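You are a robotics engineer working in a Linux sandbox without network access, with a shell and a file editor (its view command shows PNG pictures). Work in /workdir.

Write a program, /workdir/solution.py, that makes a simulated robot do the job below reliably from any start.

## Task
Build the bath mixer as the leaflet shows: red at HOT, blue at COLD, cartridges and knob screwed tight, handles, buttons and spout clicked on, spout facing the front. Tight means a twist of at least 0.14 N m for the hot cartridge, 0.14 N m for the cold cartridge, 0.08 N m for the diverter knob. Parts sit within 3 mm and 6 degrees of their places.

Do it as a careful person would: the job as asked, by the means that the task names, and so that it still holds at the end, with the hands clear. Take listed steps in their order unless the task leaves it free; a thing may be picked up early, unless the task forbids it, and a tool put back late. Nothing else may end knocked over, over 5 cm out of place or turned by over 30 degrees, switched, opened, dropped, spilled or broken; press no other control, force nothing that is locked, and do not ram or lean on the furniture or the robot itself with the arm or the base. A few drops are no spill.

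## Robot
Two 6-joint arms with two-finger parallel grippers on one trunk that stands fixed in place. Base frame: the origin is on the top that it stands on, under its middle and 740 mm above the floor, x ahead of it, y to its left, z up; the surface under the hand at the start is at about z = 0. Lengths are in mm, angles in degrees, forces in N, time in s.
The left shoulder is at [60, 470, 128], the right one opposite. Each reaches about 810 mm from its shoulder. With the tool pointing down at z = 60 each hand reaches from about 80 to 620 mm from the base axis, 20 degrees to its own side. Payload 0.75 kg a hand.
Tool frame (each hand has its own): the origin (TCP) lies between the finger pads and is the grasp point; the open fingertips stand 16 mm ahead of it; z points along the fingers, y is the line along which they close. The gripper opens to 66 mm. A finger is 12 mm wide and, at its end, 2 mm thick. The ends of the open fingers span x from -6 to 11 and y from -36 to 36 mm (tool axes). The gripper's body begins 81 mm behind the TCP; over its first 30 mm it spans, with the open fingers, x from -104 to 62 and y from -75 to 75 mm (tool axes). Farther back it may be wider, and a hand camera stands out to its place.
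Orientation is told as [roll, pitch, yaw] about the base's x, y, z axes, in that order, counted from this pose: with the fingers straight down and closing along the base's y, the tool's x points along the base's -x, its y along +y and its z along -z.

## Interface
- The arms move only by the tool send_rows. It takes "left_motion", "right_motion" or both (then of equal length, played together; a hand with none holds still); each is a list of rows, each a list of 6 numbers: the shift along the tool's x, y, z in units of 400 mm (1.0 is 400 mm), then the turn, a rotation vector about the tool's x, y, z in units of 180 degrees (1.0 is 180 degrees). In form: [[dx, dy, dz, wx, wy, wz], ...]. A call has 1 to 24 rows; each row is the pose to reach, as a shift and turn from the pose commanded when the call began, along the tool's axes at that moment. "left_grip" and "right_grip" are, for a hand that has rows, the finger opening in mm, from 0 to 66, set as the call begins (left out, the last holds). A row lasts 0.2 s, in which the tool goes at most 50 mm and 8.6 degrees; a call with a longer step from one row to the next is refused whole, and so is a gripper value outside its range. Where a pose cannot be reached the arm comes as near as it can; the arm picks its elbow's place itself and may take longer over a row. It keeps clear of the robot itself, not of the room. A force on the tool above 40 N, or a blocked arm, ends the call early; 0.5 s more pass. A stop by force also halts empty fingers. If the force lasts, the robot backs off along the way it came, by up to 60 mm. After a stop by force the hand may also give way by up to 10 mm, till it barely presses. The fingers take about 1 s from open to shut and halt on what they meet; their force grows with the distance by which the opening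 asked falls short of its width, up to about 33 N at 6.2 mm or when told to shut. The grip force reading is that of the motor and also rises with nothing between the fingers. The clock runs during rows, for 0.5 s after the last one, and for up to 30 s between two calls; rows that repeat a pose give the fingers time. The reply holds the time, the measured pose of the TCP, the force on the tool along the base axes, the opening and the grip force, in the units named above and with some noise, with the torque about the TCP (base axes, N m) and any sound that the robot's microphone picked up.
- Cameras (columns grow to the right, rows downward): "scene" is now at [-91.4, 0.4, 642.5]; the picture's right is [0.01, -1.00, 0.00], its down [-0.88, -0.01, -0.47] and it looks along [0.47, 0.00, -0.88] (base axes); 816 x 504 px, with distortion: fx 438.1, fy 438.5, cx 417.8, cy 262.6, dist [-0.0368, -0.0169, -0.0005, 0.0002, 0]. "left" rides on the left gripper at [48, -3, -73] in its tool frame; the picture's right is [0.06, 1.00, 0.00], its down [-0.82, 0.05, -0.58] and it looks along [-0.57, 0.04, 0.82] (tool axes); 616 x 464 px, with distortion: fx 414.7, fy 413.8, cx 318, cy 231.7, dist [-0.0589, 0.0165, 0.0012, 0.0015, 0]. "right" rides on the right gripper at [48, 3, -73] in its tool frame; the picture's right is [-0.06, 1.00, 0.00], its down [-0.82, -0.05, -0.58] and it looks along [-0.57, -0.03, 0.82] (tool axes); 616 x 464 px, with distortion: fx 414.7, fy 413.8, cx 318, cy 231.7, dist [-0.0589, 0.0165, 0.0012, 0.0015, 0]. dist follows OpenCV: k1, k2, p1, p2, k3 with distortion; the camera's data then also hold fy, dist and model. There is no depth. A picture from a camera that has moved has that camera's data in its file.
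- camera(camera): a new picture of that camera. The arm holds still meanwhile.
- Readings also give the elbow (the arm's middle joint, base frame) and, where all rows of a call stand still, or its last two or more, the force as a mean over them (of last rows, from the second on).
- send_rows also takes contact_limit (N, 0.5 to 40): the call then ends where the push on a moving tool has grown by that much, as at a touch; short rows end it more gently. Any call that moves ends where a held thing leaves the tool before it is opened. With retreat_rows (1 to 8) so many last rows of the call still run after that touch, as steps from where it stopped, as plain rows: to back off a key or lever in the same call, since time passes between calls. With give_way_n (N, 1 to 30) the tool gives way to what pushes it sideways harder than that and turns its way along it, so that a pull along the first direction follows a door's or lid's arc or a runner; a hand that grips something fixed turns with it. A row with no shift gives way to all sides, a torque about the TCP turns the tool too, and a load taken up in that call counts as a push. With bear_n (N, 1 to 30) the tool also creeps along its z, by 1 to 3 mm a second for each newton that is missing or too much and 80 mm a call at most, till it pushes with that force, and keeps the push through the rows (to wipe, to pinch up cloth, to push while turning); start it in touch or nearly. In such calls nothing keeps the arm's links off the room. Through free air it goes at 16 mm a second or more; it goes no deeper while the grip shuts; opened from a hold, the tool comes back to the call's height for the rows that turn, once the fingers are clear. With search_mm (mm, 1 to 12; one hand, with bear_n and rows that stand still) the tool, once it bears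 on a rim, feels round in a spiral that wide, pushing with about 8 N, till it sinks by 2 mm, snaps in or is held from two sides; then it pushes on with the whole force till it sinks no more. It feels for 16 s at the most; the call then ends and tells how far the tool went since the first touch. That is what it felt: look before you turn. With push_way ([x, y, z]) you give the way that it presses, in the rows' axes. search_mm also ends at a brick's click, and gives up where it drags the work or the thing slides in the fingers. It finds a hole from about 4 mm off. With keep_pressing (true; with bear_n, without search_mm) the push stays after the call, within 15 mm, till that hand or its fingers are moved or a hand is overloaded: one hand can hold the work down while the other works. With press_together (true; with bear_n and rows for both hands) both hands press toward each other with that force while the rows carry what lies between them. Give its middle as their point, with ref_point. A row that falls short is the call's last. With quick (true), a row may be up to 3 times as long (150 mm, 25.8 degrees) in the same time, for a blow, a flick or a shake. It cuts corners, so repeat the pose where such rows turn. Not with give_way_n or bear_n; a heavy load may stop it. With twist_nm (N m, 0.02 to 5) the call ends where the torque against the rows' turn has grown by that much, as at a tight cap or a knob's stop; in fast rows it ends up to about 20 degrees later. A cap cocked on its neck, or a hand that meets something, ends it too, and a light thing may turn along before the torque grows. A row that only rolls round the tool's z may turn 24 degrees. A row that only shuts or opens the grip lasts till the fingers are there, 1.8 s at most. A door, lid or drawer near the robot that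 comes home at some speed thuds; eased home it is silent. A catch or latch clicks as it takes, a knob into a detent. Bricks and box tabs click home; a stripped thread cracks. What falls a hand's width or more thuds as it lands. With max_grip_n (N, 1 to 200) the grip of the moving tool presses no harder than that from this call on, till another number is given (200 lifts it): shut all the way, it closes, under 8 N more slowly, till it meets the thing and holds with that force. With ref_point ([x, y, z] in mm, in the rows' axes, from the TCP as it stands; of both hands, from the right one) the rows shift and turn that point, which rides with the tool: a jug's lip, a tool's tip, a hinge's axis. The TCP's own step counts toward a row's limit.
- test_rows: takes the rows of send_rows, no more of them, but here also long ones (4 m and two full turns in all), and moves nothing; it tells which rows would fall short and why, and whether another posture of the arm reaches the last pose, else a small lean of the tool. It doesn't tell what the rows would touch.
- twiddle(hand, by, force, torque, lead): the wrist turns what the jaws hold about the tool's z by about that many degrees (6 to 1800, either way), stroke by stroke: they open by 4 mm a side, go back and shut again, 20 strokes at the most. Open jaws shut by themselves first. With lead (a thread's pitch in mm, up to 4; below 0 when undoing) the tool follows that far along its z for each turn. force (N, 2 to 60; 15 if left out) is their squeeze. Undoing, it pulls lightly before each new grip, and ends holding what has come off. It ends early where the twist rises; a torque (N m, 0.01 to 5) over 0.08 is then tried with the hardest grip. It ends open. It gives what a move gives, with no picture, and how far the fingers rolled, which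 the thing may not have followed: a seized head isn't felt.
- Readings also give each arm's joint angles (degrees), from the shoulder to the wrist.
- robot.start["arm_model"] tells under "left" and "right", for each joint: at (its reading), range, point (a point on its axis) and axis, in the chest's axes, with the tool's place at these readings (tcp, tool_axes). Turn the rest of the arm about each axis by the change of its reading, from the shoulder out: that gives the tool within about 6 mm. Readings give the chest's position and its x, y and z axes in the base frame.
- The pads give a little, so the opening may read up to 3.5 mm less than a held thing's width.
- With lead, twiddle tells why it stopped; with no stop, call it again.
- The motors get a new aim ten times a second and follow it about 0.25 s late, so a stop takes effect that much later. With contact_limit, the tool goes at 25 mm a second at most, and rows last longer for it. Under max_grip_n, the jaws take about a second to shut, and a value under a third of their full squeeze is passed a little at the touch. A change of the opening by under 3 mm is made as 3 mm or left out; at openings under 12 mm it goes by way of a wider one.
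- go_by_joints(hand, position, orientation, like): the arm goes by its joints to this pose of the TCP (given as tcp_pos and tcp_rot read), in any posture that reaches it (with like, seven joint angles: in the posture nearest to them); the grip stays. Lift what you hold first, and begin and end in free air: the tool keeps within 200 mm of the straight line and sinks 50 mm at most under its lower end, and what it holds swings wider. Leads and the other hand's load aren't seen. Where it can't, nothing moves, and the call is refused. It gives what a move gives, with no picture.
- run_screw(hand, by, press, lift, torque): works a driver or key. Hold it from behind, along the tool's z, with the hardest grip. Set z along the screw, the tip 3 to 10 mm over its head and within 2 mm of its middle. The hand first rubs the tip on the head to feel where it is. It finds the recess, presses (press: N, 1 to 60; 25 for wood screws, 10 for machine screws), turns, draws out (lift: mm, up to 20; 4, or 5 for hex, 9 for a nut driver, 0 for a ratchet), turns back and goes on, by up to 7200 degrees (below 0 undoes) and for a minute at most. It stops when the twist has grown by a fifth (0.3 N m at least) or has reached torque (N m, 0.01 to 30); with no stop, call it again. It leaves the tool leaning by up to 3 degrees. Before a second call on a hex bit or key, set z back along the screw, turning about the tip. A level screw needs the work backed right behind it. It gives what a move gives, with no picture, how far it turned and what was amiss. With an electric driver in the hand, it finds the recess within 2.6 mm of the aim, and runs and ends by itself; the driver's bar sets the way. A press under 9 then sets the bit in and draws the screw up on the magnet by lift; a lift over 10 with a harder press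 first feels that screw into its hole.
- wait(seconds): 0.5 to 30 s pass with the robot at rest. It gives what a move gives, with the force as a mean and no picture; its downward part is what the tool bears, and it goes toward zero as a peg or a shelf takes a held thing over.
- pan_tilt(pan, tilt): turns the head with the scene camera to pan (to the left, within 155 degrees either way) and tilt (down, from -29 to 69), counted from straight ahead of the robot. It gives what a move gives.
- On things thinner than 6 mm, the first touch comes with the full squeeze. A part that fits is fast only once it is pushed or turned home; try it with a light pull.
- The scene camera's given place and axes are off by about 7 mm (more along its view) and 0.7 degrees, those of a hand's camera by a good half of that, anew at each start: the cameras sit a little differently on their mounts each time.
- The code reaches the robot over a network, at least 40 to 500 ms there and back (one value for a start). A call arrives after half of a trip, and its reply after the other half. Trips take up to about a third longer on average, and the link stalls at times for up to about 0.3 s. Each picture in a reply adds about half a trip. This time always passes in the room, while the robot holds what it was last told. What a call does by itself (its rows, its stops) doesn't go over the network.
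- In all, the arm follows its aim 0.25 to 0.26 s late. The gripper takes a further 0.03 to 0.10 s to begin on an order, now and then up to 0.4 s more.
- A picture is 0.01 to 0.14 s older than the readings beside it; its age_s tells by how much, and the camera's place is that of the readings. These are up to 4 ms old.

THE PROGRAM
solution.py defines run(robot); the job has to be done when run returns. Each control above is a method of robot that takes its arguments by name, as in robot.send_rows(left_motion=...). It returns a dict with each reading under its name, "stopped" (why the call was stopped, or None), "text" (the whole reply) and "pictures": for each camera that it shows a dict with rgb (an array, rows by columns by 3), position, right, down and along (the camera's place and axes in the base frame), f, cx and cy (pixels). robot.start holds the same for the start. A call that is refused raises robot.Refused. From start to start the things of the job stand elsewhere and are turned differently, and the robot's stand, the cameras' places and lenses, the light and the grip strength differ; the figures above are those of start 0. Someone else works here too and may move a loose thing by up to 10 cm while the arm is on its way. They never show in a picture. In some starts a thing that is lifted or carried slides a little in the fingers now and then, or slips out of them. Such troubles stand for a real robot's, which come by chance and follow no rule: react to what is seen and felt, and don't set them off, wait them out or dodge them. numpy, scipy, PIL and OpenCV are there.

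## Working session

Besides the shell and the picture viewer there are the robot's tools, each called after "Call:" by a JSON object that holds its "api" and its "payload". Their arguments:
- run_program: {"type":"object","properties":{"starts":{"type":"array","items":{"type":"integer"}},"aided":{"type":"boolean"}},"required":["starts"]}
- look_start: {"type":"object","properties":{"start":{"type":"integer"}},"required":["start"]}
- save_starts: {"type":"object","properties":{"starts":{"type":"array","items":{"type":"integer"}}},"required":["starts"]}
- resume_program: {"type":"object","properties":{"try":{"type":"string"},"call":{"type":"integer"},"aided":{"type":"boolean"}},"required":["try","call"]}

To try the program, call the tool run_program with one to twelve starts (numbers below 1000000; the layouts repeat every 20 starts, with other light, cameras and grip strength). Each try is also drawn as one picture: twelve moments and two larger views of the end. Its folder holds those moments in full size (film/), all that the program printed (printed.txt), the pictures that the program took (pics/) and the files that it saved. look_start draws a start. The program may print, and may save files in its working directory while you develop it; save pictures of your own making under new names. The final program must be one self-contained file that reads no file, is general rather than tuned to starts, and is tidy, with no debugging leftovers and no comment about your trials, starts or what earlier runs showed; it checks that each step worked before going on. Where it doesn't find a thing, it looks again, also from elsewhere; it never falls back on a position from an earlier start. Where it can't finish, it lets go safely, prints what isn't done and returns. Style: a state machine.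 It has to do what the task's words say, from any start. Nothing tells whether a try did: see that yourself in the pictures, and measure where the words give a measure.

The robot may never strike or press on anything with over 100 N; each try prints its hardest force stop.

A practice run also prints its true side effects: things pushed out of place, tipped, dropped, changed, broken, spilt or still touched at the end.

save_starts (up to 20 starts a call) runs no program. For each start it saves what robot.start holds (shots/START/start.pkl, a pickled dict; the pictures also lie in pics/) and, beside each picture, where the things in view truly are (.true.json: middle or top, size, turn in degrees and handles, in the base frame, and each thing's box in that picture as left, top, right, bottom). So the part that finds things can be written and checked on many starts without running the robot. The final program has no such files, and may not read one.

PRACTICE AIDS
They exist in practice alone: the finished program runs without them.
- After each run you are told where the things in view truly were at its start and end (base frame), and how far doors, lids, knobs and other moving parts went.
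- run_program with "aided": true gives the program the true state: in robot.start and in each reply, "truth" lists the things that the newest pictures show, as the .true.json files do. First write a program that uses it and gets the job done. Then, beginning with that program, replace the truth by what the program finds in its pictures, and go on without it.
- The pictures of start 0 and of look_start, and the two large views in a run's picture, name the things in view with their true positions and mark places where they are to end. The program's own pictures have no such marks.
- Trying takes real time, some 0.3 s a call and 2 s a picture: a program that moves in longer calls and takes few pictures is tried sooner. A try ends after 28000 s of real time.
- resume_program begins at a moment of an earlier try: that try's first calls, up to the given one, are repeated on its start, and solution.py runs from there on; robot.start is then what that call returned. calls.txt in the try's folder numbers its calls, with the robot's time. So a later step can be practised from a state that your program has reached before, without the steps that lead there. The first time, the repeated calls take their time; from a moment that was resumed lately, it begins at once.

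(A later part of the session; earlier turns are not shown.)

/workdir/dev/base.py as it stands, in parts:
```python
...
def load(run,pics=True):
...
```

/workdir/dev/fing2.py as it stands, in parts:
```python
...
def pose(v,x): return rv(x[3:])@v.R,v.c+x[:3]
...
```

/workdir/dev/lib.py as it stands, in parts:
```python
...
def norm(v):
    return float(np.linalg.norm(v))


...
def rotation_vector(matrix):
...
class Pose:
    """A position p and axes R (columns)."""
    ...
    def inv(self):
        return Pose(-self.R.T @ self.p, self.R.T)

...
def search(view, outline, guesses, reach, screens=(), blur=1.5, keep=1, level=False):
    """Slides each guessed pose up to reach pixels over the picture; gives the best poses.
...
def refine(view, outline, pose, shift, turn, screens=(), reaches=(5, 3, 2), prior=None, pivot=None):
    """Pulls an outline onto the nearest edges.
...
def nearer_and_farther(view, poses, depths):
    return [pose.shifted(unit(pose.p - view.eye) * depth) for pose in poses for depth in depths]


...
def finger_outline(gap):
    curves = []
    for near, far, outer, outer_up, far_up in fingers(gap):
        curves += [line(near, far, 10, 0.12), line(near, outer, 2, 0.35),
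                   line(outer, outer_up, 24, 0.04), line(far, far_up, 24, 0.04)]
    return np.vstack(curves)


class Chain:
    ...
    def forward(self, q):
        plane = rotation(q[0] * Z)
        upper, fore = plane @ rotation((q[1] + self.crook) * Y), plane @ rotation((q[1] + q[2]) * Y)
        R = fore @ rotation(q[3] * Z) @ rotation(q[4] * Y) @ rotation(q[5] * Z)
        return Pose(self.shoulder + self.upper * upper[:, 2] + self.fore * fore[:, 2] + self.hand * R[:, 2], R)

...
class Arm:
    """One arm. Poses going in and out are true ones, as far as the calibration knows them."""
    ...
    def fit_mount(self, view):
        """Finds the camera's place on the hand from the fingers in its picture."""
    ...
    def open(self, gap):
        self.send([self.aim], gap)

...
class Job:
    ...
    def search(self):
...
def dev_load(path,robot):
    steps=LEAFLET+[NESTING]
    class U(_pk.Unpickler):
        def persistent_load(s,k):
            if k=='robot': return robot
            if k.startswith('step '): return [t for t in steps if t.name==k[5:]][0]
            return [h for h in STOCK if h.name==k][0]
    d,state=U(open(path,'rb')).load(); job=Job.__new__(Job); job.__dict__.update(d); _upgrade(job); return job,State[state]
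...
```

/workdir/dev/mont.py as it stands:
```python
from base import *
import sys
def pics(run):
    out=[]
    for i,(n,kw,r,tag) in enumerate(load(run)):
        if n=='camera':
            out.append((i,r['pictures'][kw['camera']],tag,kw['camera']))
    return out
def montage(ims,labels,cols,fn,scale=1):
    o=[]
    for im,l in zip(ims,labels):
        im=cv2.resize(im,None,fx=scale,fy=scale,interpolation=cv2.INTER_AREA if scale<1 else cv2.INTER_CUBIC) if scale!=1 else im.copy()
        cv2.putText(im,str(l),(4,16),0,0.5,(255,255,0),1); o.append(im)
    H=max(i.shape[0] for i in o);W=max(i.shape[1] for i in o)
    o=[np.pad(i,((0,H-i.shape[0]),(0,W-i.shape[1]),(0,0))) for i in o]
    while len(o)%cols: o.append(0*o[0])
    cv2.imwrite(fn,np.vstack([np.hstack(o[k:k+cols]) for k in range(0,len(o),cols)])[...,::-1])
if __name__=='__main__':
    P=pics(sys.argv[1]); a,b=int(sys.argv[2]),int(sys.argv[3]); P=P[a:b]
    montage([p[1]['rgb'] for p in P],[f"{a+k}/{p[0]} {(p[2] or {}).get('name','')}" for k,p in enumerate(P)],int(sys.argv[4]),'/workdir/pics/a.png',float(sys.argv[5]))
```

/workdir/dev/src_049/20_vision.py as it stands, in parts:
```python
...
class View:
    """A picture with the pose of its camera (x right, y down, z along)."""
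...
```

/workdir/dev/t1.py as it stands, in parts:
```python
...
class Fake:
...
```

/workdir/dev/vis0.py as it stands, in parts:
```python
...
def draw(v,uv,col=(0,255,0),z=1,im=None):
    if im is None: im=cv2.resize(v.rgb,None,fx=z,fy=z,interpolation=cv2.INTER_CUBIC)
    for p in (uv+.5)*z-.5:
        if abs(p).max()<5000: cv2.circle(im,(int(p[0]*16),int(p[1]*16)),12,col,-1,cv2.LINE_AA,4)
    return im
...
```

```bash
cd /workdir/dev; head -120 /workdir/runs/049_start114/dev.txt | cut -c1-210
```

```text
0 -- SURVEY hot valve seat t 0.00
6 head [374.4 -45.3 9.2] -0.17 0.67 553
6 -- CALIBRATE hot valve seat t 16.4
9 calibrate [-5.5 -6.2 2.7] 0.79 522
11 calibrate [-0.7 -1.5 0.2] 0.81 495
16 calibrate [9.9 -7.6 -15.3] 0.81 479
18 calibrate [1.4 0.4 -2.4] 0.72 509
18 -- SEARCH hot valve seat t 52.6
22 head [374.4 -45.3 9.2] -0.17 0.67 552
22 table [374.4 -45.3 0.0] blo77(388,261) blo53(491,-282) col84(194,-71) but83(377,233) but80(361,191) sea80(229,-10) shr78(200,77) shr74(238,-160) kno73(173,-381) sea71(404,404) car67(396,280) han66(220,161) c
22 -- CHOOSE hot valve seat t 61.6
22 plan left hot valve seat 10.7 [404.2 404.2 -0.1] [362.2 44.8 72.5] [-11.0 11.0 118.0 -1.0 51.0 2.0] [-55.0 37.0 60.0 -1.0 83.0 18.0] lean 0.00 tilt 0.02 0.00
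22 -- APPROACH hot valve seat t 61.6
25 seen [-4.2 -2.1 -1.2] -0.00 0.99 0.41 0.00
25 lies 0.06 1.39 0:1.39 90:0.57
25 plan left hot valve seat 11.1 [400.0 402.1 -1.3] [362.2 44.8 72.5] [-12.0 11.0 119.0 -1.0 50.0 -13.0] [-55.0 37.0 60.0 -1.0 83.0 4.0] lean 0.00 tilt 0.00 0.00
25 -- GRASP hot valve seat t 79.2
27 seen [0.1 -0.3 -0.4] 0.00 0.94 0.63 0.00
30 at grasp [0.1 -0.3 0.8]
32 grip 18.4 33.1
34 held [0.0 0.1 1.0] [0.0 3.6 -0.0] 0.85 0.80 0.82 0.00 18.4
34 -- CARRY hot valve seat t 92.2
37 -- INSERT hot valve seat t 99.3
38 held [0.3 -0.1 -0.7] [-0.0 -0.1 0.0] 0.59 0.59 0.59 0.00 18.4
38 body [-0.1 -0.0 -0.6] -0.04 0.83 172
41 lined up [-0.3 -0.1 3.2]
42 lowered [0.7 0.0 5.0] 0.00 2.90
43 lowered [0.5 -0.6 2.4] 0.00 4.6
44 lowered [0.2 0.2 0.2] 0.00 7.8
45 held [-0.2 0.0 0.2] [0.0 -0.5 -0.0] 0.76 0.74 0.76 0.00 18.4
45 body [-0.1 -0.2 -0.6] -0.02 0.80 165
45 inserted [0.4 0.4 0.2] -0.42 
45 -- RELEASE hot valve seat t 107.0
48 -- CHECK hot valve seat t 110.7
49 body [-0.0 0.2 -0.3] 0.15 0.83 204
49 check [0.0 0.0 0.0] -0.15 0.00 0.00 0.00 False
49 PRINT hot valve seat: mounted
49 -- CHOOSE cold valve seat t 110.7
49 plan right cold valve seat 10.9 [228.6 -9.6 -0.2] [361.6 -135.2 72.5] [72.0 36.0 79.0 -5.0 65.0 6.0] [50.0 23.0 86.0 -5.0 71.0 -16.0] lean 0.00 tilt 0.01 0.00
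49 -- APPROACH cold valve seat t 110.7
56 seen [-0.0 2.2 1.1] -0.00 0.94 0.48 0.00
56 lies 0.06 1.43 0:1.43 90:0.63
56 plan right cold valve seat 10.9 [228.5 -7.4 0.9] [361.6 -135.2 72.5] [72.0 36.0 79.0 -5.0 66.0 6.0] [50.0 23.0 86.0 -5.0 71.0 -16.0] lean 0.00 tilt 0.00 0.00
56 -- GRASP cold valve seat t 137.1
58 seen [-0.1 1.0 -0.2] -0.00 0.90 0.88 0.00
60 at grasp [-0.7 0.9 -6.9]
60 grip 39.1 0.60
63 PRINT cold valve seat: no grip: the hand was 7 mm off, the jaws 39 mm apart
63 -- CHOOSE cold valve seat t 149.6
63 plan right cold valve seat 10.9 [228.4 -6.4 0.8] [361.6 -135.2 72.5] [72.0 36.0 78.0 -5.0 66.0 6.0] [50.0 23.0 86.0 -5.0 71.0 -16.0] lean 0.00 tilt 0.00 0.00
63 -- APPROACH cold valve seat t 149.6
66 seen [0.3 -1.1 0.1] -0.00 0.97 0.49 0.00
66 lies 0.10 1.46 0:1.46 91:0.55
66 plan right cold valve seat 10.9 [228.7 -7.5 0.9] [361.6 -135.2 72.5] [72.0 36.0 79.0 -5.0 66.0 6.0] [50.0 23.0 86.0 -5.0 71.0 -16.0] lean 0.00 tilt 0.00 0.00
66 -- GRASP cold valve seat t 156.5
68 seen [-0.1 1.0 0.0] 0.00 0.91 0.91 0.00
70 at grasp [-0.0 0.6 -6.7]
70 grip 39.3 0.40
73 PRINT cold valve seat: no grip: the hand was 7 mm off, the jaws 39 mm apart
73 -- CHOOSE cold valve seat t 168.9
73 plan right cold valve seat 10.9 [228.5 -6.5 0.9] [361.6 -135.2 72.5] [72.0 36.0 78.0 -5.0 66.0 6.0] [50.0 23.0 86.0 -5.0 71.0 -16.0] lean 0.00 tilt 0.00 0.00
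73 -- APPROACH cold valve seat t 168.9
76 seen [0.2 -1.1 0.3] 0.10 0.96 0.48 0.00
76 lies 0.10 1.43 0:1.41 90:0.68
76 plan right cold valve seat 10.9 [228.7 -7.5 1.2] [361.6 -135.2 72.5] [72.0 36.0 79.0 -5.0 66.0 5.0] [50.0 23.0 86.0 -5.0 71.0 -16.0] lean 0.00 tilt 0.00 0.00
76 -- GRASP cold valve seat t 175.6
78 seen [-0.1 0.9 -0.1] -0.00 0.91 0.90 0.00
80 at grasp [0.8 0.3 -6.6]
80 grip 39.5 0.20
83 PRINT cold valve seat: no grip: the hand was 7 mm off, the jaws 40 mm apart
83 -- CHOOSE cold valve seat t 188.3
83 plan right cold valve seat 11.2 [228.6 -6.6 1.1] [361.6 -135.2 72.5] [72.0 36.0 78.0 -5.0 66.0 -24.0] [50.0 23.0 86.0 -5.0 71.0 -26.0] lean 0.00 tilt 0.00 0.00
83 -- APPROACH cold valve seat t 188.3
88 seen [-2.2 -1.5 -0.5] -0.01 0.91 0.50 0.00
88 lies 0.22 1.42 1:1.44 91:0.60
88 plan right cold valve seat 11.2 [226.5 -8.1 0.7] [361.6 -135.2 72.5] [72.0 36.0 79.0 -5.0 66.0 -24.0] [50.0 23.0 86.0 -5.0 71.0 -26.0] lean 0.00 tilt 0.00 0.00
88 -- GRASP cold valve seat t 198.3
90 seen [-0.1 0.8 0.5] 0.00 0.96 0.84 0.00
92 at grasp [-0.3 0.1 -6.8]
92 grip 39.1 0.00
95 PRINT cold valve seat: no grip: the hand was 7 mm off, the jaws 39 mm apart
95 -- CHOOSE cold valve seat t 210.4
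95 plan right cold valve seat 11.3 [226.4 -7.3 1.1] [361.6 -135.2 72.5] [72.0 36.0 79.0 -5.0 66.0 36.0] [50.0 23.0 86.0 -5.0 71.0 -26.0] lean 0.00 tilt 0.00 0.00
95 -- APPROACH cold valve seat t 210.4
100 seen [4.4 -0.5 -0.3] -0.01 0.96 0.62 0.00
100 lies 0.17 1.57 1:1.57 90:0.37
100 plan right cold valve seat 11.3 [230.8 -7.8 0.9] [361.6 -135.2 72.5] [71.0 36.0 79.0 -5.0 66.0 35.0] [50.0 23.0 86.0 -5.0 71.0 -26.0] lean 0.00 tilt 0.00 0.00
100 -- GRASP cold valve seat t 221.7
102 seen [-0.1 0.6 0.0] -0.00 0.94 0.93 0.00
104 at grasp [-0.6 0.5 -6.9]
104 grip 39.7 2.30
107 PRINT cold valve seat: no grip: the hand was 7 mm off, the jaws 40 mm apart
107 -- CHOOSE cold valve seat t 234.5
107 plan right cold valve seat 11.6 [230.7 -7.2 0.9] [361.6 -135.2 72.5] [72.0 36.0 79.0 -5.0 66.0 -54.0] [50.0 23.0 86.0 -5.0 71.0 -16.0] lean 0.00 tilt 0.00 0.00
107 -- APPROACH cold valve seat t 234.5
112 seen [-5.7 -2.6 -0.2] -0.03 0.93 0.43 0.00
112 lies 0.39 1.36 1:1.40 89:0.77
112 plan right cold valve seat 11.6 [225.0 -9.8 0.8] [361.6 -135.2 72.5] [72.0 35.0 80.0 -5.0 65.0 -54.0] [50.0 23.0 86.0 -5.0 71.0 -16.0] lean 0.00 tilt 0.00 0.00
112 -- GRASP cold valve seat t 246.5
114 seen [-0.0 0.9 -0.2] -0.01 0.86 0.83 0.00
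116 at grasp [-0.0 -0.4 -7.3]
116 grip 38.4 0.00
119 PRINT cold valve seat: no grip: the hand was 7 mm off, the jaws 38 mm apart
119 -- CHOOSE cold valve seat t 259.3
119 plan right cold valve seat 11.8 [224.9 -8.8 0.6] [361.6 -135.2 72.5] [72.0 35.0 80.0 -5.0 65.0 66.0] [50.0 23.0 86.0 -5.0 71.0 -16.0] lean 0.00 tilt 0.00 0.00
119 -- APPROACH cold valve seat t 259.3
124 seen [7.6 -0.2 0.3] 0.01 0.99 0.55 0.00
124 lies 0.17 1.53 0:1.53 89:0.37
124 plan right cold valve seat 11.8 [232.6 -9.0 0.9] [361.6 -135.2 72.5] [71.0 36.0 79.0 -5.0 66.0 65.0] [50.0 23.0 86.0 -5.0 71.0 -16.0] lean 0.00 tilt 0.00 0.00
124 -- GRASP cold valve seat t 272.7
126 seen [-0.3 0.5 0.4] 0.00 1.00 0.78 0.00
128 at grasp [0.3 1.1 -6.7]
128 grip 40.5 3.8
131 PRINT cold valve seat: no grip: the hand was 7 mm off, the jaws 40 mm apart
131 -- CHOOSE cold valve seat t 285.9
131 plan right cold valve seat 12.0 [232.3 -8.5 1.3] [361.6 -135.2 72.5] [72.0 36.0 79.0 -5.0 66.0 -84.0] [50.0 23.0 86.0 -5.0 71.0 -26.0] lean 0.00 tilt 0.00 0.00
131 -- APPROACH cold valve seat t 285.9
137 seen [-7.9 -3.3 -0.9] -0.01 0.84 0.32 0.00
137 lies 0.53 1.16 2:1.36 90:0.64
137 plan right cold valve seat 12.0 [224.5 -11.9 0.1] [361.6 -135.2 72.5] [72.0 35.0 81.0 -5.0 65.0 -84.0] [50.0 23.0 86.0 -5.0 71.0 -26.0] lean 0.00 tilt 0.00 0.00
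```

```bash
cd /workdir/dev; cat dv.py | head -60; cat > t65.py <<'EOF'
from hv import *
for run in sorted(glob.glob('/workdir/runs/049*')):
    job=dev_load(glob.glob(run+'/ck/*_CHOOSE.ck')[0],None)[0]
    for a in job.arms: print(run[-7:],a.side[0],a.mount.p.round(1),(a.errors).round(1))
EOF
python3 t65.py
```

```text
from lib import *
import pickle, json, time
from base import load
from mont import montage
np.set_printoptions(suppress=True,linewidth=200,precision=2)
class Fake:
    def __init__(s,st): s.start=st
def replay(run):
    """yields (index, arm, view, tag, truth) with the arm's state at each hand picture"""
    L=load(run); st=L[0][2]; arms={h:Arm(Fake(st),h) for h in('left','right')}
    for i,(n,kw,r,tag) in enumerate(L):
        if 'left_tcp_pos' in r:
            for a in arms.values(): a.note(r)
        if n=='camera' and kw['camera']!='scene':
            a=arms[kw['camera']]; v=View(r['pictures'][a.side]); a.place_view(v)
            yield i,a,v,tag or {},r.get('truth')
def draw(v,curve,col=(0,255,0),z=1,im=None):
    if im is None: im=cv2.resize(v.rgb,None,fx=z,fy=z,interpolation=cv2.INTER_CUBIC)
    uv=v.project(curve[:,:3]); uv=uv[v.shows(uv,0)]
    for p in (uv+.5)*z-.5: cv2.circle(im,(int(p[0]*16),int(p[1]*16)),12,col,-1,cv2.LINE_AA,4)
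    return im
def truth_of(i):
    return json.load(open(f'/workdir/shots/{i}/pics/000_scene.true.json'))
def run_truth(run):
    out={}
    for n,kw,r,tag in load(run,False):
        for t in r.get('truth') or []:
            if not any(o['name']==t['name'] and norm(np.subtract(o['centre'],t['centre']))<15 for o in out.values()): out[len(out)]=t
    return list(out.values())
def true_body(run):
    p=find_body(View([r for n,kw,r,t in load(run) if 'scene' in (r.get('pictures') or {})][-1 if 0 else 0]['pictures']['scene'])).pose.p
    return Pose([round((p[0]-20)/50)*50+20,round(p[1]/50)*50,0])
def things(i):
    return json.load(open(f'/workdir/shots/{i}/pics/000_scene.true.json'))['things']
def scene(i):
    return View(pickle.load(open(f'/workdir/shots/{i}/start.pkl','rb'))['pictures']['scene'])
def ortho(v,origin,ex,ey,x0,x1,y0,y1,s=9,gamma=.8):
    xs=np.arange(x0*s,x1*s)/s; ys=np.arange(y1*s,y0*s,-1)/s
    P=origin+xs[None,:,None]*ex+ys[:,None,None]*ey
    im=cv2.remap(((v.rgb/255.)**gamma*255).astype(np.uint8),v.project(P).astype(np.float32),None,cv2.INTER_CUBIC)
    step=5 if s>5 else 10
    for x in range(x0,x1):
        for y in range(y0,y1):
            if x%step==0 and y%step==0: cv2.drawMarker(im,(int((x-x0)*s),int((y1-y)*s)),(0,0,255) if x%(2*step) or y%(2*step) else (255,0,255),cv2.MARKER_CROSS,5)
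            if x==x0 and y%(2*step)==0: cv2.putText(im,str(y),(0,int((y1-y)*s)+4),0,.4,(0,0,0))
            if y==y0 and x%(2*step)==0: cv2.putText(im,str(x),(int((x-x0)*s)-6,im.shape[0]-2),0,.4,(0,0,0))
    return im
def hand_view(L,job,k,n0=0):
    """the hand picture at call k with the arm's state then"""
    j=k-n0
    while L[j][0]!='camera': j-=1
    a=[x for x in job.arms if x.side==L[j][1]['camera']][0]; i=j
    while 'left_tcp_pos' not in L[i][2]: i-=1
    a.note(L[i][2]); v=View(L[j][2]['pictures'][a.side]); a.place_view(v); return a,v
tart111 l [ 42.7  -4.  -69.4] [-0.2 -0.1 -0.1 -1.5 -1.   0.7 -5.7  5.2  0.3 -0.1 -0.   0.  -0.  -0.1  0.1  0. ]
tart111 r [ 50.2   3.3 -73.9] [ -0.8  -0.   -0.    1.4  -0.9   4.5 -14.7   0.2   0.   -0.   -0.   -0.    0.   -0.    0.1  -0.1]
tart114 l [ 44.7  -3.5 -76.6] [-0.5  0.1  0.2  1.3  0.1  1.3  5.2  4.4 -0.2  0.   0.  -0.   0.   0.  -0.  -0.1]
tart114 r [ 47.2   4.5 -69.8] [-1.2 -0.5 -0.5  4.6  0.7  4.9  3.9 -3.   3.5  0.5 -0.1 -0.   0.  -0.8 -0.1 -0. ]
tart131 l [ 44.9  -2.4 -73. ] [ 0.  -0.1 -0.1 -1.5 -1.1  0.2 -8.7  1.3  0.3 -0.1 -0.   0.  -0.  -0.1  0.   0. ]
tart131 r [ 44.6   3.5 -69.6] [ -0.3  -0.    0.    1.3  -1.1   4.2 -11.1  -5.1   0.    0.1  -0.    0.    0.   -0.   -0.   -0. ]
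start86 l [ 44.4  -3.9 -70.5] [-0.3  0.   0.  -0.2 -0.6 -1.8 -3.9  8.2 -0.   0.1 -0.1  0.   0.   0.  -0.  -0.1]
start86 r [ 46.7   5.2 -69.6] [-1.2 -0.1  0.1  3.8  1.2 -3.7 -0.2  2.2 -0.4  0.1  0.1 -0.   0.   0.  -0.1 -0.1]
start88 l [ 47.5  -6.7 -70.7] [ 0.1  0.   0.  -0.1 -0.2 -2.5  6.   1.2 -0.3  0.   0.  -0.   0.   0.1 -0.  -0. ]
start88 r [ 47.3   0.4 -72.1] [-0.9 -0.   0.2  2.8  1.   1.  11.6 -0.8 -0.4 -0.  -0.  -0.   0.   0.1 -0.1  0. ]
start89 l [ 47.6  -9.9 -75.6] [-1.1  0.1  0.1  3.6  1.6 -1.1  2.7 -3.7  0.   0.2 -0.1 -0.   0.  -0.  -0.1 -0. ]
start89 r [ 48.7   6.1 -71.1] [ 0.9  0.1  0.1 -3.2  0.9 -1.5 -1.1  3.5 -0.4 -0.1 -0.   0.  -0.   0.1  0.1  0.1]
start90 l [ 53.5   0.1 -79.2] [-0.1 -0.  -0.  -0.5  2.   0.8  4.6 -3.1  0.3 -0.   0.  -0.   0.  -0.1  0.   0. ]
start90 r [ 49.9   5.5 -79.8] [-0.5 -0.  -0.1  0.6  0.6 -1.5 -6.5 -4.3  0.2  0.   0.1 -0.  -0.  -0.   0.  -0. ]
start91 l [ 49.2  -7.3 -72.9] [ 0.9 -0.  -0.1 -1.2 -1.3  0.8  8.5 -4.2  0.1 -0.1  0.1 -0.   0.  -0.   0.   0. ]
start91 r [ 51.5   4.8 -71.5] [-0.2  0.  -0.1  1.3 -1.4  3.9 14.2 -7.8  0.3  0.   0.1  0.  -0.  -0.1 -0.   0. ]
start92 l [ 49.3   0.4 -75.3] [ 0.7  0.   0.  -2.   0.6  3.  -2.   4.6  0.3 -0.   0.1  0.   0.  -0.1  0.1  0. ]
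start92 r [ 46.5   2.3 -68.8] [ 0.7  0.1  0.2 -1.7  3.2 -0.5 10.6  4.2 -0.2 -0.1  0.  -0.   0.   0.  -0.   0.1]
start93 l [ 51.   -0.8 -70.7] [ 1.  -0.  -0.1 -2.2  0.7 -1.9  2.8 -4.2  0.1 -0.1  0.1  0.  -0.  -0.   0.1  0. ]
start93 r [ 42.7   3.4 -69.4] [ 0.3 -0.1 -0.1 -0.3  0.8  0.   7.5 -4.2 -0.2  0.1 -0.   0.  -0.   0.   0.   0.1]
start94 l [ 48.   -1.1 -73.8] [-0.3  0.1  0.1  1.3  0.1  1.3  2.5  6.6 -0.2  0.1  0.  -0.   0.   0.  -0.  -0. ]
start94 r [ 40.8   2.8 -67.3] [-1.3 -0.1  0.1  5.  -0.6  4.1  0.6  1.9 -0.   0.1  0.  -0.   0.  -0.  -0.2  0. ]
start96 l [ 47.4  -1.9 -71.2] [ -0.    0.    0.1  -0.1  -1.5   0.4 -11.   -8.   -0.1   0.    0.    0.    0.    0.   -0.   -0. ]
start96 r [ 42.8   3.6 -73. ] [ 0.9  0.1  0.1 -1.8  0.7 -1.2 -0.9 -8.2 -0.2 -0.1 -0.   0.   0.   0.  -0.   0. ]
```

```bash
cd /workdir/dev; sed -n '/^def nearer_and_farther/,/^def [a-z]/p;/^def search/,/^def [a-z]/p;/^def refine/,$p' src/20_vision.py; grep -n "^def \|^class " src/20_vision.py src/30_body.py; cat > t66.py <<'EOF'
from hv import *
L=load('/workdir/runs/049_start114'); st=L[0][2]; ims=[]
for side in ('left','right'):
    a=Arm(Fake(st),side); v=View(st['pictures'][side]); given=a.chain.forward(a.q).inv()@v.pose
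    fit=a.fit_mount(v); print(side,given.p,a.mount.p,fit.support,fit.count,rotation_vector(a.mount.R@given.R.T))
    v.pose=a.mount; ims.append(draw(v,finger_outline(a.gap),z=2))
montage(ims,['l','r'],1,'/workdir/pics/a.png',1)
EOF
python3 t66.py
```

```text
def search(view, outline, guesses, reach, screens=(), blur=1.5, keep=1, level=False):
    """Slides each guessed pose up to reach pixels over the picture; gives the best poses.

    They keep their distance from the camera or, with level, their height.
    """
    reach = min(int(reach), PAD // 2)
    size, maps = 2 * reach + 1, view.energy(blur)
    offsets = np.arange(-reach, reach + 1) / (reach + 1e-9)
    favour = 1 - 0.08 * (offsets[:, None] ** 2 + offsets[None] ** 2)
    found = []
    for guess in guesses:
        curve = outline_at(view, outline, guess, screens)
        pixels, normals = view.trace(curve)
        near = ((pixels > -reach) & (pixels < np.array([view.width, view.height]) - 1 + reach)).all(1)
        if near.sum() < 8:
            continue
        score = np.zeros((size, size), np.float32)
        for (u, v), k in zip(np.round(pixels[near]).astype(int) + PAD - reach, direction_bins(normals[near])):
            score += maps[k][v:v + size, u:u + size]
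        score *= favour / len(curve)
        middle = curve[near, :3].mean(0)
        depth = (middle - view.eye) @ view.pose.R[:, 2]
        for _ in range(keep):
            v, u = np.unravel_index(score.argmax(), score.shape)
            pixel = view.project(middle) + [u - reach, v - reach]
            there = view.on_level(pixel, middle[2])[0] if level else view.eye + view.rays(pixel)[0] * depth
            found.append((float(score[v, u]), guess.shifted(there - middle)))
            score[max(v - 8, 0):v + 9, max(u - 8, 0):u + 9] = 0
    return [pose for _, pose in sorted(found, key=lambda item: -item[0])[:keep]]


def refine(view, outline, pose, shift, turn, screens=(), reaches=(5, 3, 2), prior=None, pivot=None):
def refine(view, outline, pose, shift, turn, screens=(), reaches=(5, 3, 2), prior=None, pivot=None):
    """Pulls an outline onto the nearest edges.

    shift and turn tell how far the pose may be off the prior, along and about the axes of the
    view's frame; it turns about the pivot.
    """
    prior = prior or pose
    anchor = np.zeros(3) if pivot is None else prior.inv()(pivot)
    stiffness = 1 / np.r_[np.broadcast_to(shift, 3), np.broadcast_to(turn, 3)].clip(1e-3) ** 2
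    fit = Fit(pose)
    for reach in reaches:
        curve = outline_at(view, outline, pose, screens)
        pixels, normals = view.trace(curve)
        shown = view.shows(pixels)
        if shown.sum() < 8:
            return Fit(pose)
        points, pixels, normals = pose.inv()(curve[shown, :3]), pixels[shown], normals[shown]
        offsets, strength = view.nearest_edges(pixels, normals, reach)
        edges = pixels + offsets[:, None] * normals
        for _ in range(3):
            world, centre = pose(points), pose(anchor)
            now = view.project(world)
            miss = ((now - edges) * normals).sum(1)
            slope = np.stack([((view.project(world + 0.01 * axis) - now) * normals).sum(1) / 0.01
                              for axis in (X, Y, Z)], 1)
            jacobian = np.c_[slope, np.radians(np.cross(world - centre, slope))]
            weight = (strength > 2) * strength / (strength + 3) / (1 + (miss / (reach / 4)) ** 2)
            information = jacobian.T @ (jacobian * weight[:, None])
            drift = np.r_[centre - prior(anchor), rotation_vector(pose.R @ prior.R.T)]
            step = -np.linalg.solve(information + np.diag(stiffness),
                                    jacobian.T @ (miss * weight) + stiffness * drift)
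            pose = pose.turned(rotation(step[3:]), centre).shifted(step[:3])
        column, row = np.round(edges).astype(int).clip(0, [view.width - 1, view.height - 1]).T
        clarity = np.array([view.energy()[k][v, u] for k, v, u in zip(direction_bins(normals), row, column)])
        fit = Fit(pose, now, normals, (np.abs(miss) < 1.0) & (clarity > 0.25), information)
    return fit


def nearer_and_farther(view, poses, depths):
def nearer_and_farther(view, poses, depths):
    return [pose.shifted(unit(pose.p - view.eye) * depth) for pose in poses for depth in depths]
    return [pose.shifted(unit(pose.p - view.eye) * depth) for pose in poses for depth in depths]
src/20_vision.py:7:def ramp(values, low, high):
src/20_vision.py:11:def table_colour(rgb):
src/20_vision.py:24:class View:
src/20_vision.py:186:class Fit:
src/20_vision.py:210:def direction_bins(normals):
src/20_vision.py:214:def outline_at(view, outline, pose, screens=()):
src/20_vision.py:218:def search(view, outline, guesses, reach, screens=(), blur=1.5, keep=1, level=False):
src/20_vision.py:249:def refine(view, outline, pose, shift, turn, screens=(), reaches=(5, 3, 2), prior=None, pivot=None):
src/20_vision.py:287:def nearer_and_farther(view, poses, depths):
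src/30_body.py:13:def label_corners(side):
src/30_body.py:21:def body_outline(eye):
src/30_body.py:40:def fit_body(view, outline, body, doubt, screens=()):
src/30_body.py:53:def find_body(view, outline):
left [ 48.55  -3.01 -72.53] [ 44.66  -3.54 -76.58] 0.925 120 [-0.05 -0.23 -0.27]
right [ 46.3    1.94 -70.24] [ 47.19   4.49 -69.82] 0.591304347826087 115 [-0.01  0.16 -0.04]
```

View /workdir/pics/a.png

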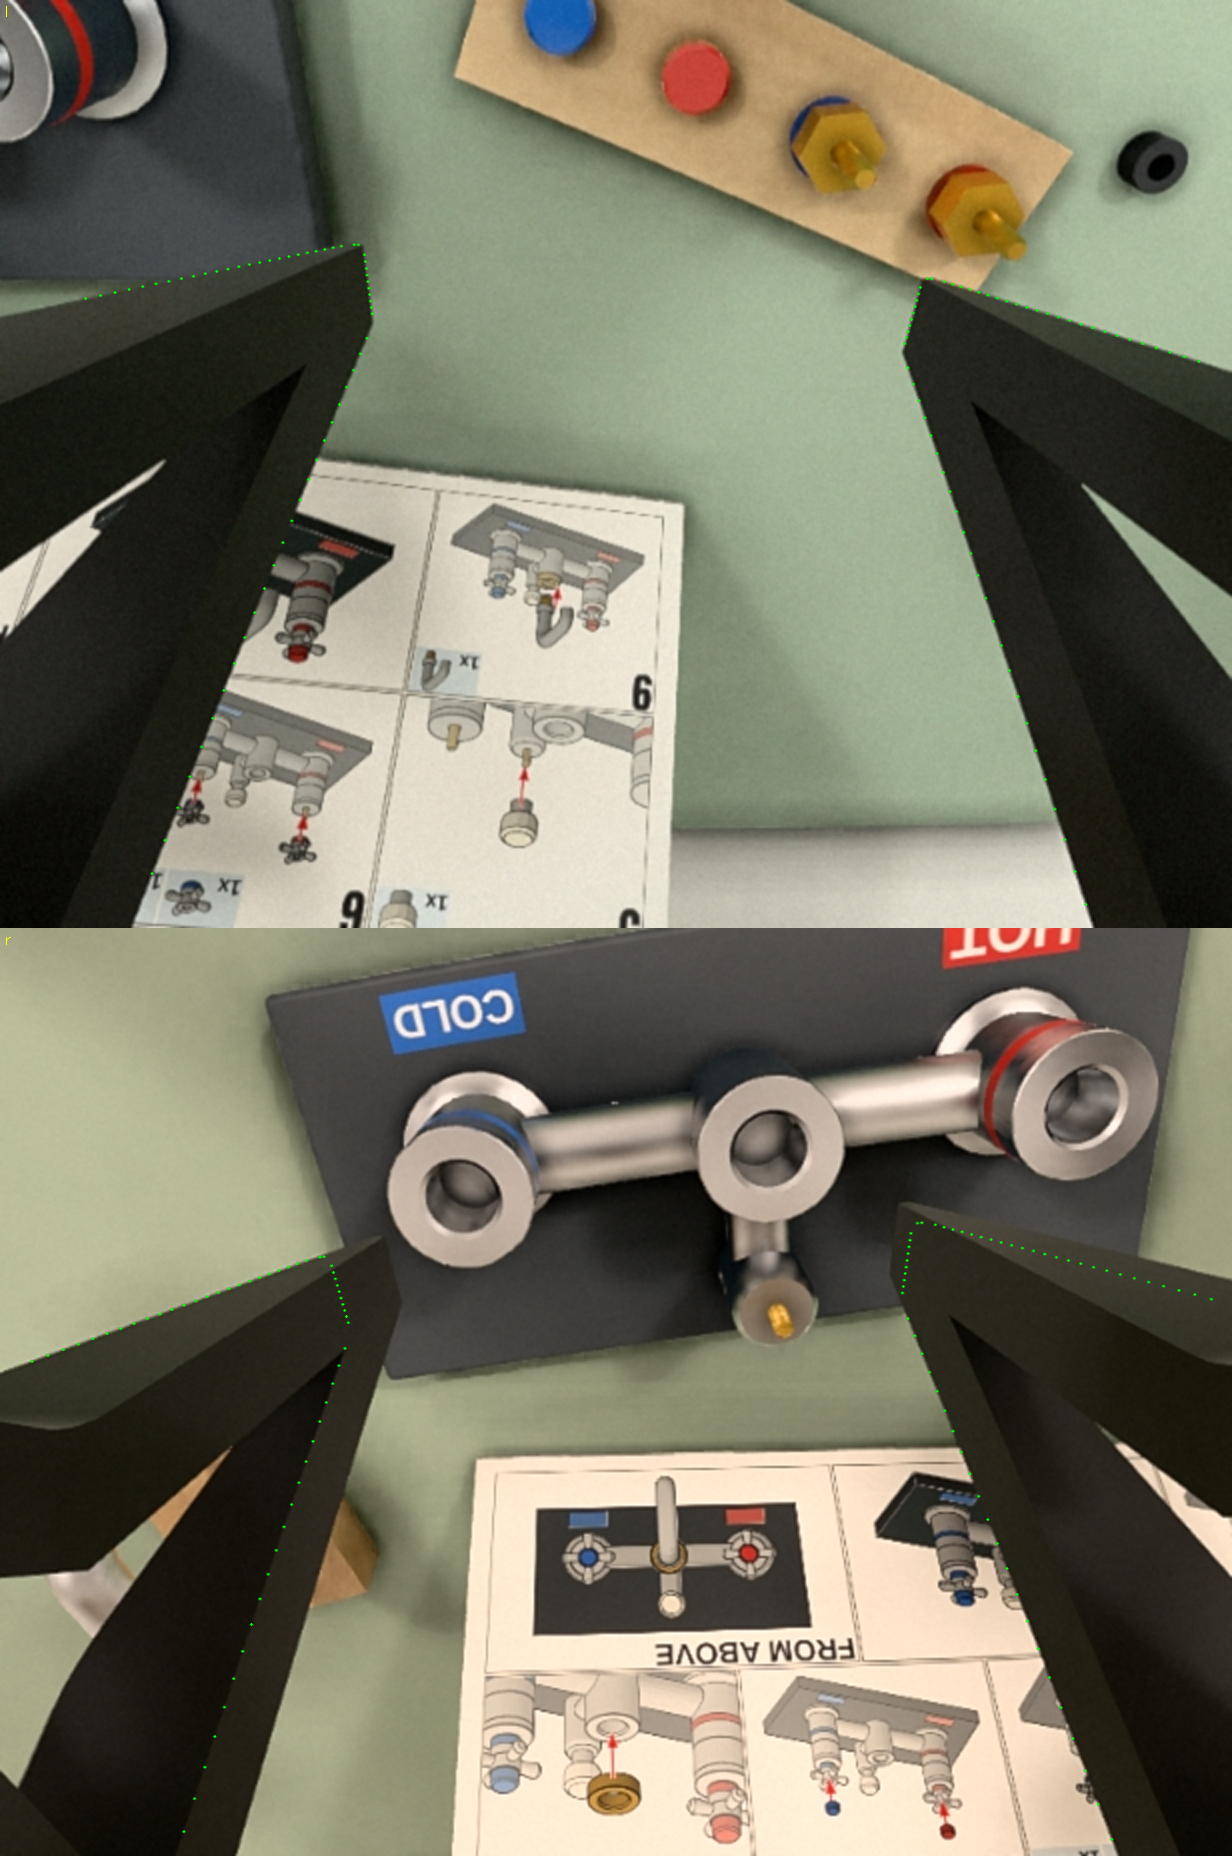

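Call:
{"api": "save_starts", "payload": {"starts": [1000,1001,1002,1003,1004,1005,1006,1007,1008,1009,1010,1011,1012,1013,1014,1015,1016,1017,1018,1019]}}

```text
shots/1000: start.pkl, pics/000_scene.true.json, pics/000_right.true.json, pics/000_left.true.json
shots/1001: start.pkl, pics/000_scene.true.json, pics/000_right.true.json, pics/000_left.true.json
shots/1002: start.pkl, pics/000_scene.true.json, pics/000_right.true.json, pics/000_left.true.json
shots/1003: start.pkl, pics/000_scene.true.json, pics/000_right.true.json, pics/000_left.true.json
shots/1004: start.pkl, pics/000_scene.true.json, pics/000_right.true.json, pics/000_left.true.json
shots/1005: start.pkl, pics/000_scene.true.json, pics/000_right.true.json, pics/000_left.true.json
shots/1006: start.pkl, pics/000_scene.true.json, pics/000_right.true.json, pics/000_left.true.json
shots/1007: start.pkl, pics/000_scene.true.json, pics/000_right.true.json, pics/000_left.true.json
shots/1008: start.pkl, pics/000_scene.true.json, pics/000_right.true.json, pics/000_left.true.json
shots/1009: start.pkl, pics/000_scene.true.json, pics/000_right.true.json, pics/000_left.true.json
shots/1010: start.pkl, pics/000_scene.true.json, pics/000_right.true.json, pics/000_left.true.json
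shots/1011: start.pkl, pics/000_scene.true.json, pics/000_right.true.json, pics/000_left.true.json
shots/1012: start.pkl, pics/000_scene.true.json, pics/000_right.true.json, pics/000_left.true.json
shots/1013: start.pkl, pics/000_scene.true.json, pics/000_right.true.json, pics/000_left.true.json
shots/1014: start.pkl, pics/000_scene.true.json, pics/000_right.true.json, pics/000_left.true.json
shots/1015: start.pkl, pics/000_scene.true.json, pics/000_right.true.json, pics/000_left.true.json
shots/1016: start.pkl, pics/000_scene.true.json, pics/000_right.true.json, pics/000_left.true.json
shots/1017: start.pkl, pics/000_scene.true.json, pics/000_right.true.json, pics/000_left.true.json
shots/1018: start.pkl, pics/000_scene.true.json, pics/000_right.true.json, pics/000_left.true.json
shots/1019: start.pkl, pics/000_scene.true.json, pics/000_right.true.json, pics/000_left.true.json
```

Call:
{"api": "save_starts", "payload": {"starts": [1020,1021,1022,1023,1024,1025,1026,1027,1028,1029,1030,1031,1032,1033,1034,1035,1036,1037,1038,1039]}}

```text
shots/1020: start.pkl, pics/000_scene.true.json, pics/000_right.true.json, pics/000_left.true.json
shots/1021: start.pkl, pics/000_scene.true.json, pics/000_right.true.json, pics/000_left.true.json
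shots/1022: start.pkl, pics/000_scene.true.json, pics/000_right.true.json, pics/000_left.true.json
shots/1023: start.pkl, pics/000_scene.true.json, pics/000_right.true.json, pics/000_left.true.json
shots/1024: start.pkl, pics/000_scene.true.json, pics/000_right.true.json, pics/000_left.true.json
shots/1025: start.pkl, pics/000_scene.true.json, pics/000_right.true.json, pics/000_left.true.json
shots/1026: start.pkl, pics/000_scene.true.json, pics/000_right.true.json, pics/000_left.true.json
shots/1027: start.pkl, pics/000_scene.true.json, pics/000_right.true.json, pics/000_left.true.json
shots/1028: start.pkl, pics/000_scene.true.json, pics/000_right.true.json, pics/000_left.true.json
shots/1029: start.pkl, pics/000_scene.true.json, pics/000_right.true.json, pics/000_left.true.json
shots/1030: start.pkl, pics/000_scene.true.json, pics/000_right.true.json, pics/000_left.true.json
shots/1031: start.pkl, pics/000_scene.true.json, pics/000_right.true.json, pics/000_left.true.json
shots/1032: start.pkl, pics/000_scene.true.json, pics/000_right.true.json, pics/000_left.true.json
shots/1033: start.pkl, pics/000_scene.true.json, pics/000_right.true.json, pics/000_left.true.json
shots/1034: start.pkl, pics/000_scene.true.json, pics/000_right.true.json, pics/000_left.true.json
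shots/1035: start.pkl, pics/000_scene.true.json, pics/000_right.true.json, pics/000_left.true.json
shots/1036: start.pkl, pics/000_scene.true.json, pics/000_right.true.json, pics/000_left.true.json
shots/1037: start.pkl, pics/000_scene.true.json, pics/000_right.true.json, pics/000_left.true.json
shots/1038: start.pkl, pics/000_scene.true.json, pics/000_right.true.json, pics/000_left.true.json
shots/1039: start.pkl, pics/000_scene.true.json, pics/000_right.true.json, pics/000_left.true.json
```

Call:
{"api": "save_starts", "payload": {"starts": [1040,1041,1042,1043,1044,1045,1046,1047,1048,1049,1050,1051,1052,1053,1054,1055,1056,1057,1058,1059]}}

```text
shots/1040: start.pkl, pics/000_scene.true.json, pics/000_right.true.json, pics/000_left.true.json
shots/1041: start.pkl, pics/000_scene.true.json, pics/000_right.true.json, pics/000_left.true.json
shots/1042: start.pkl, pics/000_scene.true.json, pics/000_right.true.json, pics/000_left.true.json
shots/1043: start.pkl, pics/000_scene.true.json, pics/000_right.true.json, pics/000_left.true.json
shots/1044: start.pkl, pics/000_scene.true.json, pics/000_right.true.json, pics/000_left.true.json
shots/1045: start.pkl, pics/000_scene.true.json, pics/000_right.true.json, pics/000_left.true.json
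shots/1046: start.pkl, pics/000_scene.true.json, pics/000_right.true.json, pics/000_left.true.json
shots/1047: start.pkl, pics/000_scene.true.json, pics/000_right.true.json, pics/000_left.true.json
shots/1048: start.pkl, pics/000_scene.true.json, pics/000_right.true.json, pics/000_left.true.json
shots/1049: start.pkl, pics/000_scene.true.json, pics/000_right.true.json, pics/000_left.true.json
shots/1050: start.pkl, pics/000_scene.true.json, pics/000_right.true.json, pics/000_left.true.json
shots/1051: start.pkl, pics/000_scene.true.json, pics/000_right.true.json, pics/000_left.true.json
shots/1052: start.pkl, pics/000_scene.true.json, pics/000_right.true.json, pics/000_left.true.json
shots/1053: start.pkl, pics/000_scene.true.json, pics/000_right.true.json, pics/000_left.true.json
shots/1054: start.pkl, pics/000_scene.true.json, pics/000_right.true.json, pics/000_left.true.json
shots/1055: start.pkl, pics/000_scene.true.json, pics/000_right.true.json, pics/000_left.true.json
shots/1056: start.pkl, pics/000_scene.true.json, pics/000_right.true.json, pics/000_left.true.json
shots/1057: start.pkl, pics/000_scene.true.json, pics/000_right.true.json, pics/000_left.true.json
shots/1058: start.pkl, pics/000_scene.true.json, pics/000_right.true.json, pics/000_left.true.json
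shots/1059: start.pkl, pics/000_scene.true.json, pics/000_right.true.json, pics/000_left.true.json
```

Call:
{"api": "save_starts", "payload": {"starts": [1060,1061,1062,1063,1064,1065,1066,1067,1068,1069,1070,1071,1072,1073,1074,1075,1076,1077,1078,1079]}}

```text
shots/1060: start.pkl, pics/000_scene.true.json, pics/000_right.true.json, pics/000_left.true.json
shots/1061: start.pkl, pics/000_scene.true.json, pics/000_right.true.json, pics/000_left.true.json
shots/1062: start.pkl, pics/000_scene.true.json, pics/000_right.true.json, pics/000_left.true.json
shots/1063: start.pkl, pics/000_scene.true.json, pics/000_right.true.json, pics/000_left.true.json
shots/1064: start.pkl, pics/000_scene.true.json, pics/000_right.true.json, pics/000_left.true.json
shots/1065: start.pkl, pics/000_scene.true.json, pics/000_right.true.json, pics/000_left.true.json
shots/1066: start.pkl, pics/000_scene.true.json, pics/000_right.true.json, pics/000_left.true.json
shots/1067: start.pkl, pics/000_scene.true.json, pics/000_right.true.json, pics/000_left.true.json
shots/1068: start.pkl, pics/000_scene.true.json, pics/000_right.true.json, pics/000_left.true.json
shots/1069: start.pkl, pics/000_scene.true.json, pics/000_right.true.json, pics/000_left.true.json
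shots/1070: start.pkl, pics/000_scene.true.json, pics/000_right.true.json, pics/000_left.true.json
shots/1071: start.pkl, pics/000_scene.true.json, pics/000_right.true.json, pics/000_left.true.json
shots/1072: start.pkl, pics/000_scene.true.json, pics/000_right.true.json, pics/000_left.true.json
shots/1073: start.pkl, pics/000_scene.true.json, pics/000_right.true.json, pics/000_left.true.json
shots/1074: start.pkl, pics/000_scene.true.json, pics/000_right.true.json, pics/000_left.true.json
shots/1075: start.pkl, pics/000_scene.true.json, pics/000_right.true.json, pics/000_left.true.json
shots/1076: start.pkl, pics/000_scene.true.json, pics/000_right.true.json, pics/000_left.true.json
shots/1077: start.pkl, pics/000_scene.true.json, pics/000_right.true.json, pics/000_left.true.json
shots/1078: start.pkl, pics/000_scene.true.json, pics/000_right.true.json, pics/000_left.true.json
shots/1079: start.pkl, pics/000_scene.true.json, pics/000_right.true.json, pics/000_left.true.json
```

Call:
{"api": "save_starts", "payload": {"starts": [1080,1081,1082,1083,1084,1085,1086,1087,1088,1089,1090,1091,1092,1093,1094,1095,1096,1097,1098,1099]}}

```text
shots/1080: start.pkl, pics/000_scene.true.json, pics/000_right.true.json, pics/000_left.true.json
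shots/1081: start.pkl, pics/000_scene.true.json, pics/000_right.true.json, pics/000_left.true.json
shots/1082: start.pkl, pics/000_scene.true.json, pics/000_right.true.json, pics/000_left.true.json
shots/1083: start.pkl, pics/000_scene.true.json, pics/000_right.true.json, pics/000_left.true.json
shots/1084: start.pkl, pics/000_scene.true.json, pics/000_right.true.json, pics/000_left.true.json
shots/1085: start.pkl, pics/000_scene.true.json, pics/000_right.true.json, pics/000_left.true.json
shots/1086: start.pkl, pics/000_scene.true.json, pics/000_right.true.json, pics/000_left.true.json
shots/1087: start.pkl, pics/000_scene.true.json, pics/000_right.true.json, pics/000_left.true.json
shots/1088: start.pkl, pics/000_scene.true.json, pics/000_right.true.json, pics/000_left.true.json
shots/1089: start.pkl, pics/000_scene.true.json, pics/000_right.true.json, pics/000_left.true.json
shots/1090: start.pkl, pics/000_scene.true.json, pics/000_right.true.json, pics/000_left.true.json
shots/1091: start.pkl, pics/000_scene.true.json, pics/000_right.true.json, pics/000_left.true.json
shots/1092: start.pkl, pics/000_scene.true.json, pics/000_right.true.json, pics/000_left.true.json
shots/1093: start.pkl, pics/000_scene.true.json, pics/000_right.true.json, pics/000_left.true.json
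shots/1094: start.pkl, pics/000_scene.true.json, pics/000_right.true.json, pics/000_left.true.json
shots/1095: start.pkl, pics/000_scene.true.json, pics/000_right.true.json, pics/000_left.true.json
shots/1096: start.pkl, pics/000_scene.true.json, pics/000_right.true.json, pics/000_left.true.json
shots/1097: start.pkl, pics/000_scene.true.json, pics/000_right.true.json, pics/000_left.true.json
shots/1098: start.pkl, pics/000_scene.true.json, pics/000_right.true.json, pics/000_left.true.json
shots/1099: start.pkl, pics/000_scene.true.json, pics/000_right.true.json, pics/000_left.true.json
```

```bash
cd /workdir/dev; sed -n 38,70p src/30_body.py; ls ../shots | wc -l
```

```text
def fit_body(view, outline, body, doubt, screens=()):
    """Fits the body in a hand's picture; doubt is by how many degrees the hand may be off."""
    along = view.pose.R[:, 2]
    spread = np.linspace(-doubt, doubt, 2 * int(doubt / 2) + 1) if doubt >= 2 else [0]
    guesses = [body.turned(rotation(spin * along), view.eye).shifted(3 * depth * along)
               for spin in spread for depth in spread]
    reaches = (12, 8, 5, 3, 2) if doubt > 2 else (7, 5, 3, 2)
    fits = [refine(view, outline, guess, 3 * doubt, doubt, screens, reaches, body, view.eye)
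            for guess in search(view, outline, guesses, 10 + 14 * doubt, screens, 2.0, 2 + doubt // 2)]
    best = max(fits, key=lambda fit: fit.support, default=Fit(body))
    return refine(view, outline, best.pose, 10 * doubt, 3 * doubt, screens, (2,), body)


def find_body(view, outline):
    """Finds the body in the head's picture, from a red patch that has a plate and a blue label beside it."""
    hot = label_corners(1).mean(0)
    cold = line(*label_corners(-1).reshape(2, 2, 3).mean(1), 5)[:, :3]
    plate = np.array([[x, y, 22] for x in (-35, 30, 60) for y in (-135, -45, 45, 135)])
    around = np.array([[x, y, 0] for x in (-92, 110) for y in (-130, -60, 60, 130)]
                      + [[x, y, 0] for x in (-50, 50) for y in (-175, 175)])
    guesses = [Pose.upright(patch, yaw) @ Pose(-hot)
               for patch in view.on_level(view.patches("red"), hot[2]) for yaw in range(0, 360, 3)]
    signs = ((-1, "blue", cold), (1, "table", plate), (-1, "table", around))
    guesses.sort(key=lambda guess: sum(sign * np.sum(view.match(paint, guess(points))) / len(points)
                                       for sign, paint, points in signs))
    fits = [refine(view, outline, guess, (30, 30, 7), (0.5, 0.5, 5), view.screens, (4, 3, 2, 1.5))
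            for guess in search(view, outline, guesses[:16], 16, view.screens, keep=3)]
    return max(fits, key=lambda fit: fit.support * fit.count, default=Fit(Pose()))
120
```

```bash
cd /workdir/dev; cat > t67.py <<'EOF'
from hv import *
from multiprocessing import Pool
def new(a,view):
    view.pose = a.chain.forward(a.q).inv() @ view.pose
    edges = finger_outline(a.gap)
    guesses = search(view, lambda eye: edges[edges[:, 2] > 0], nearer_and_farther(view, [Pose()], range(-20, 21, 2)), 55, keep=8)
    fits=[refine(view, lambda eye: edges, g, (3, 3, 4), 0.25, reaches=(8, 6, 3, 2), prior=Pose(), pivot=view.eye) for g in guesses]
    i=int(np.argmax([f.support for f in fits])); fit=fits[i]
    return fit,fit.pose.inv()@view.pose,view.pose,i
def one(src):
    st=pickle.load(open(src,'rb')) if src.endswith('start.pkl') else load(src)[0][2]
    out=[]
    if st.get('time_s',0)>1: return out
    for side in('left','right'):
        a=Arm(Fake(st),side); f0=a.fit_mount(View(st['pictures'][side])); t=time.time()
        f,m,g,i=new(a,View(st['pictures'][side]))
        out.append((src[-16:],side,f0.support,f.support,f.count,norm(m.p-a.mount.p),*((m.p-g.p)@g.R),i,time.time()-t))
    return out
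if __name__=='__main__':
    R=[o for r in Pool(2).map(one,sorted(glob.glob('/workdir/shots/*/start.pkl'))+sorted(glob.glob('/workdir/runs/04[49]*'))) for o in r]
    A=np.array([r[2:] for r in R]); print(len(A),'sd',A[:,4:7].std(0),'max',abs(A[:,4:7]).max(0),'t',A[:,-1].mean())
    print(np.percentile(A[:,1],[0,1,5,25,50]))
    for r in R:
        if r[3]<0.8 or r[5]>0.6: print(r[0],r[1],np.array(r[2:]))
EOF
export OMP_NUM_THREADS=1; python3 t67.py
```

```text
288 sd [2.24 2.52 4.2 ] max [ 7.01  7.16 12.99] t 0.10393226146697998
[0.79 0.8  0.86 0.9  0.94]
s/1004/start.pkl left [  0.72   0.97 115.     2.63   2.06   0.09   2.25   0.     0.1 ]
s/1027/start.pkl right [  0.69   0.91 117.     1.19   1.05   2.46   3.74   0.     0.1 ]
s/1036/start.pkl left [  0.41   0.81 113.     1.5   -1.29   6.5    8.58   0.     0.11]
s/1039/start.pkl left [  0.8    0.8  118.     0.01   0.82  -1.37  -6.46   0.     0.1 ]
s/1052/start.pkl left [  0.58   0.85 114.     2.43  -4.54   2.71   1.77   3.     0.1 ]
s/1072/start.pkl left [  0.59   0.87 119.     4.16  -2.26   2.12  -2.5    0.     0.1 ]
uns/049_start114 right [  0.59   0.88 120.    13.8    0.6    3.87 -12.99   0.     0.1 ]
runs/049_start88 right [  0.78   0.79 115.     0.01  -1.61   0.32   1.58   0.     0.11]
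```

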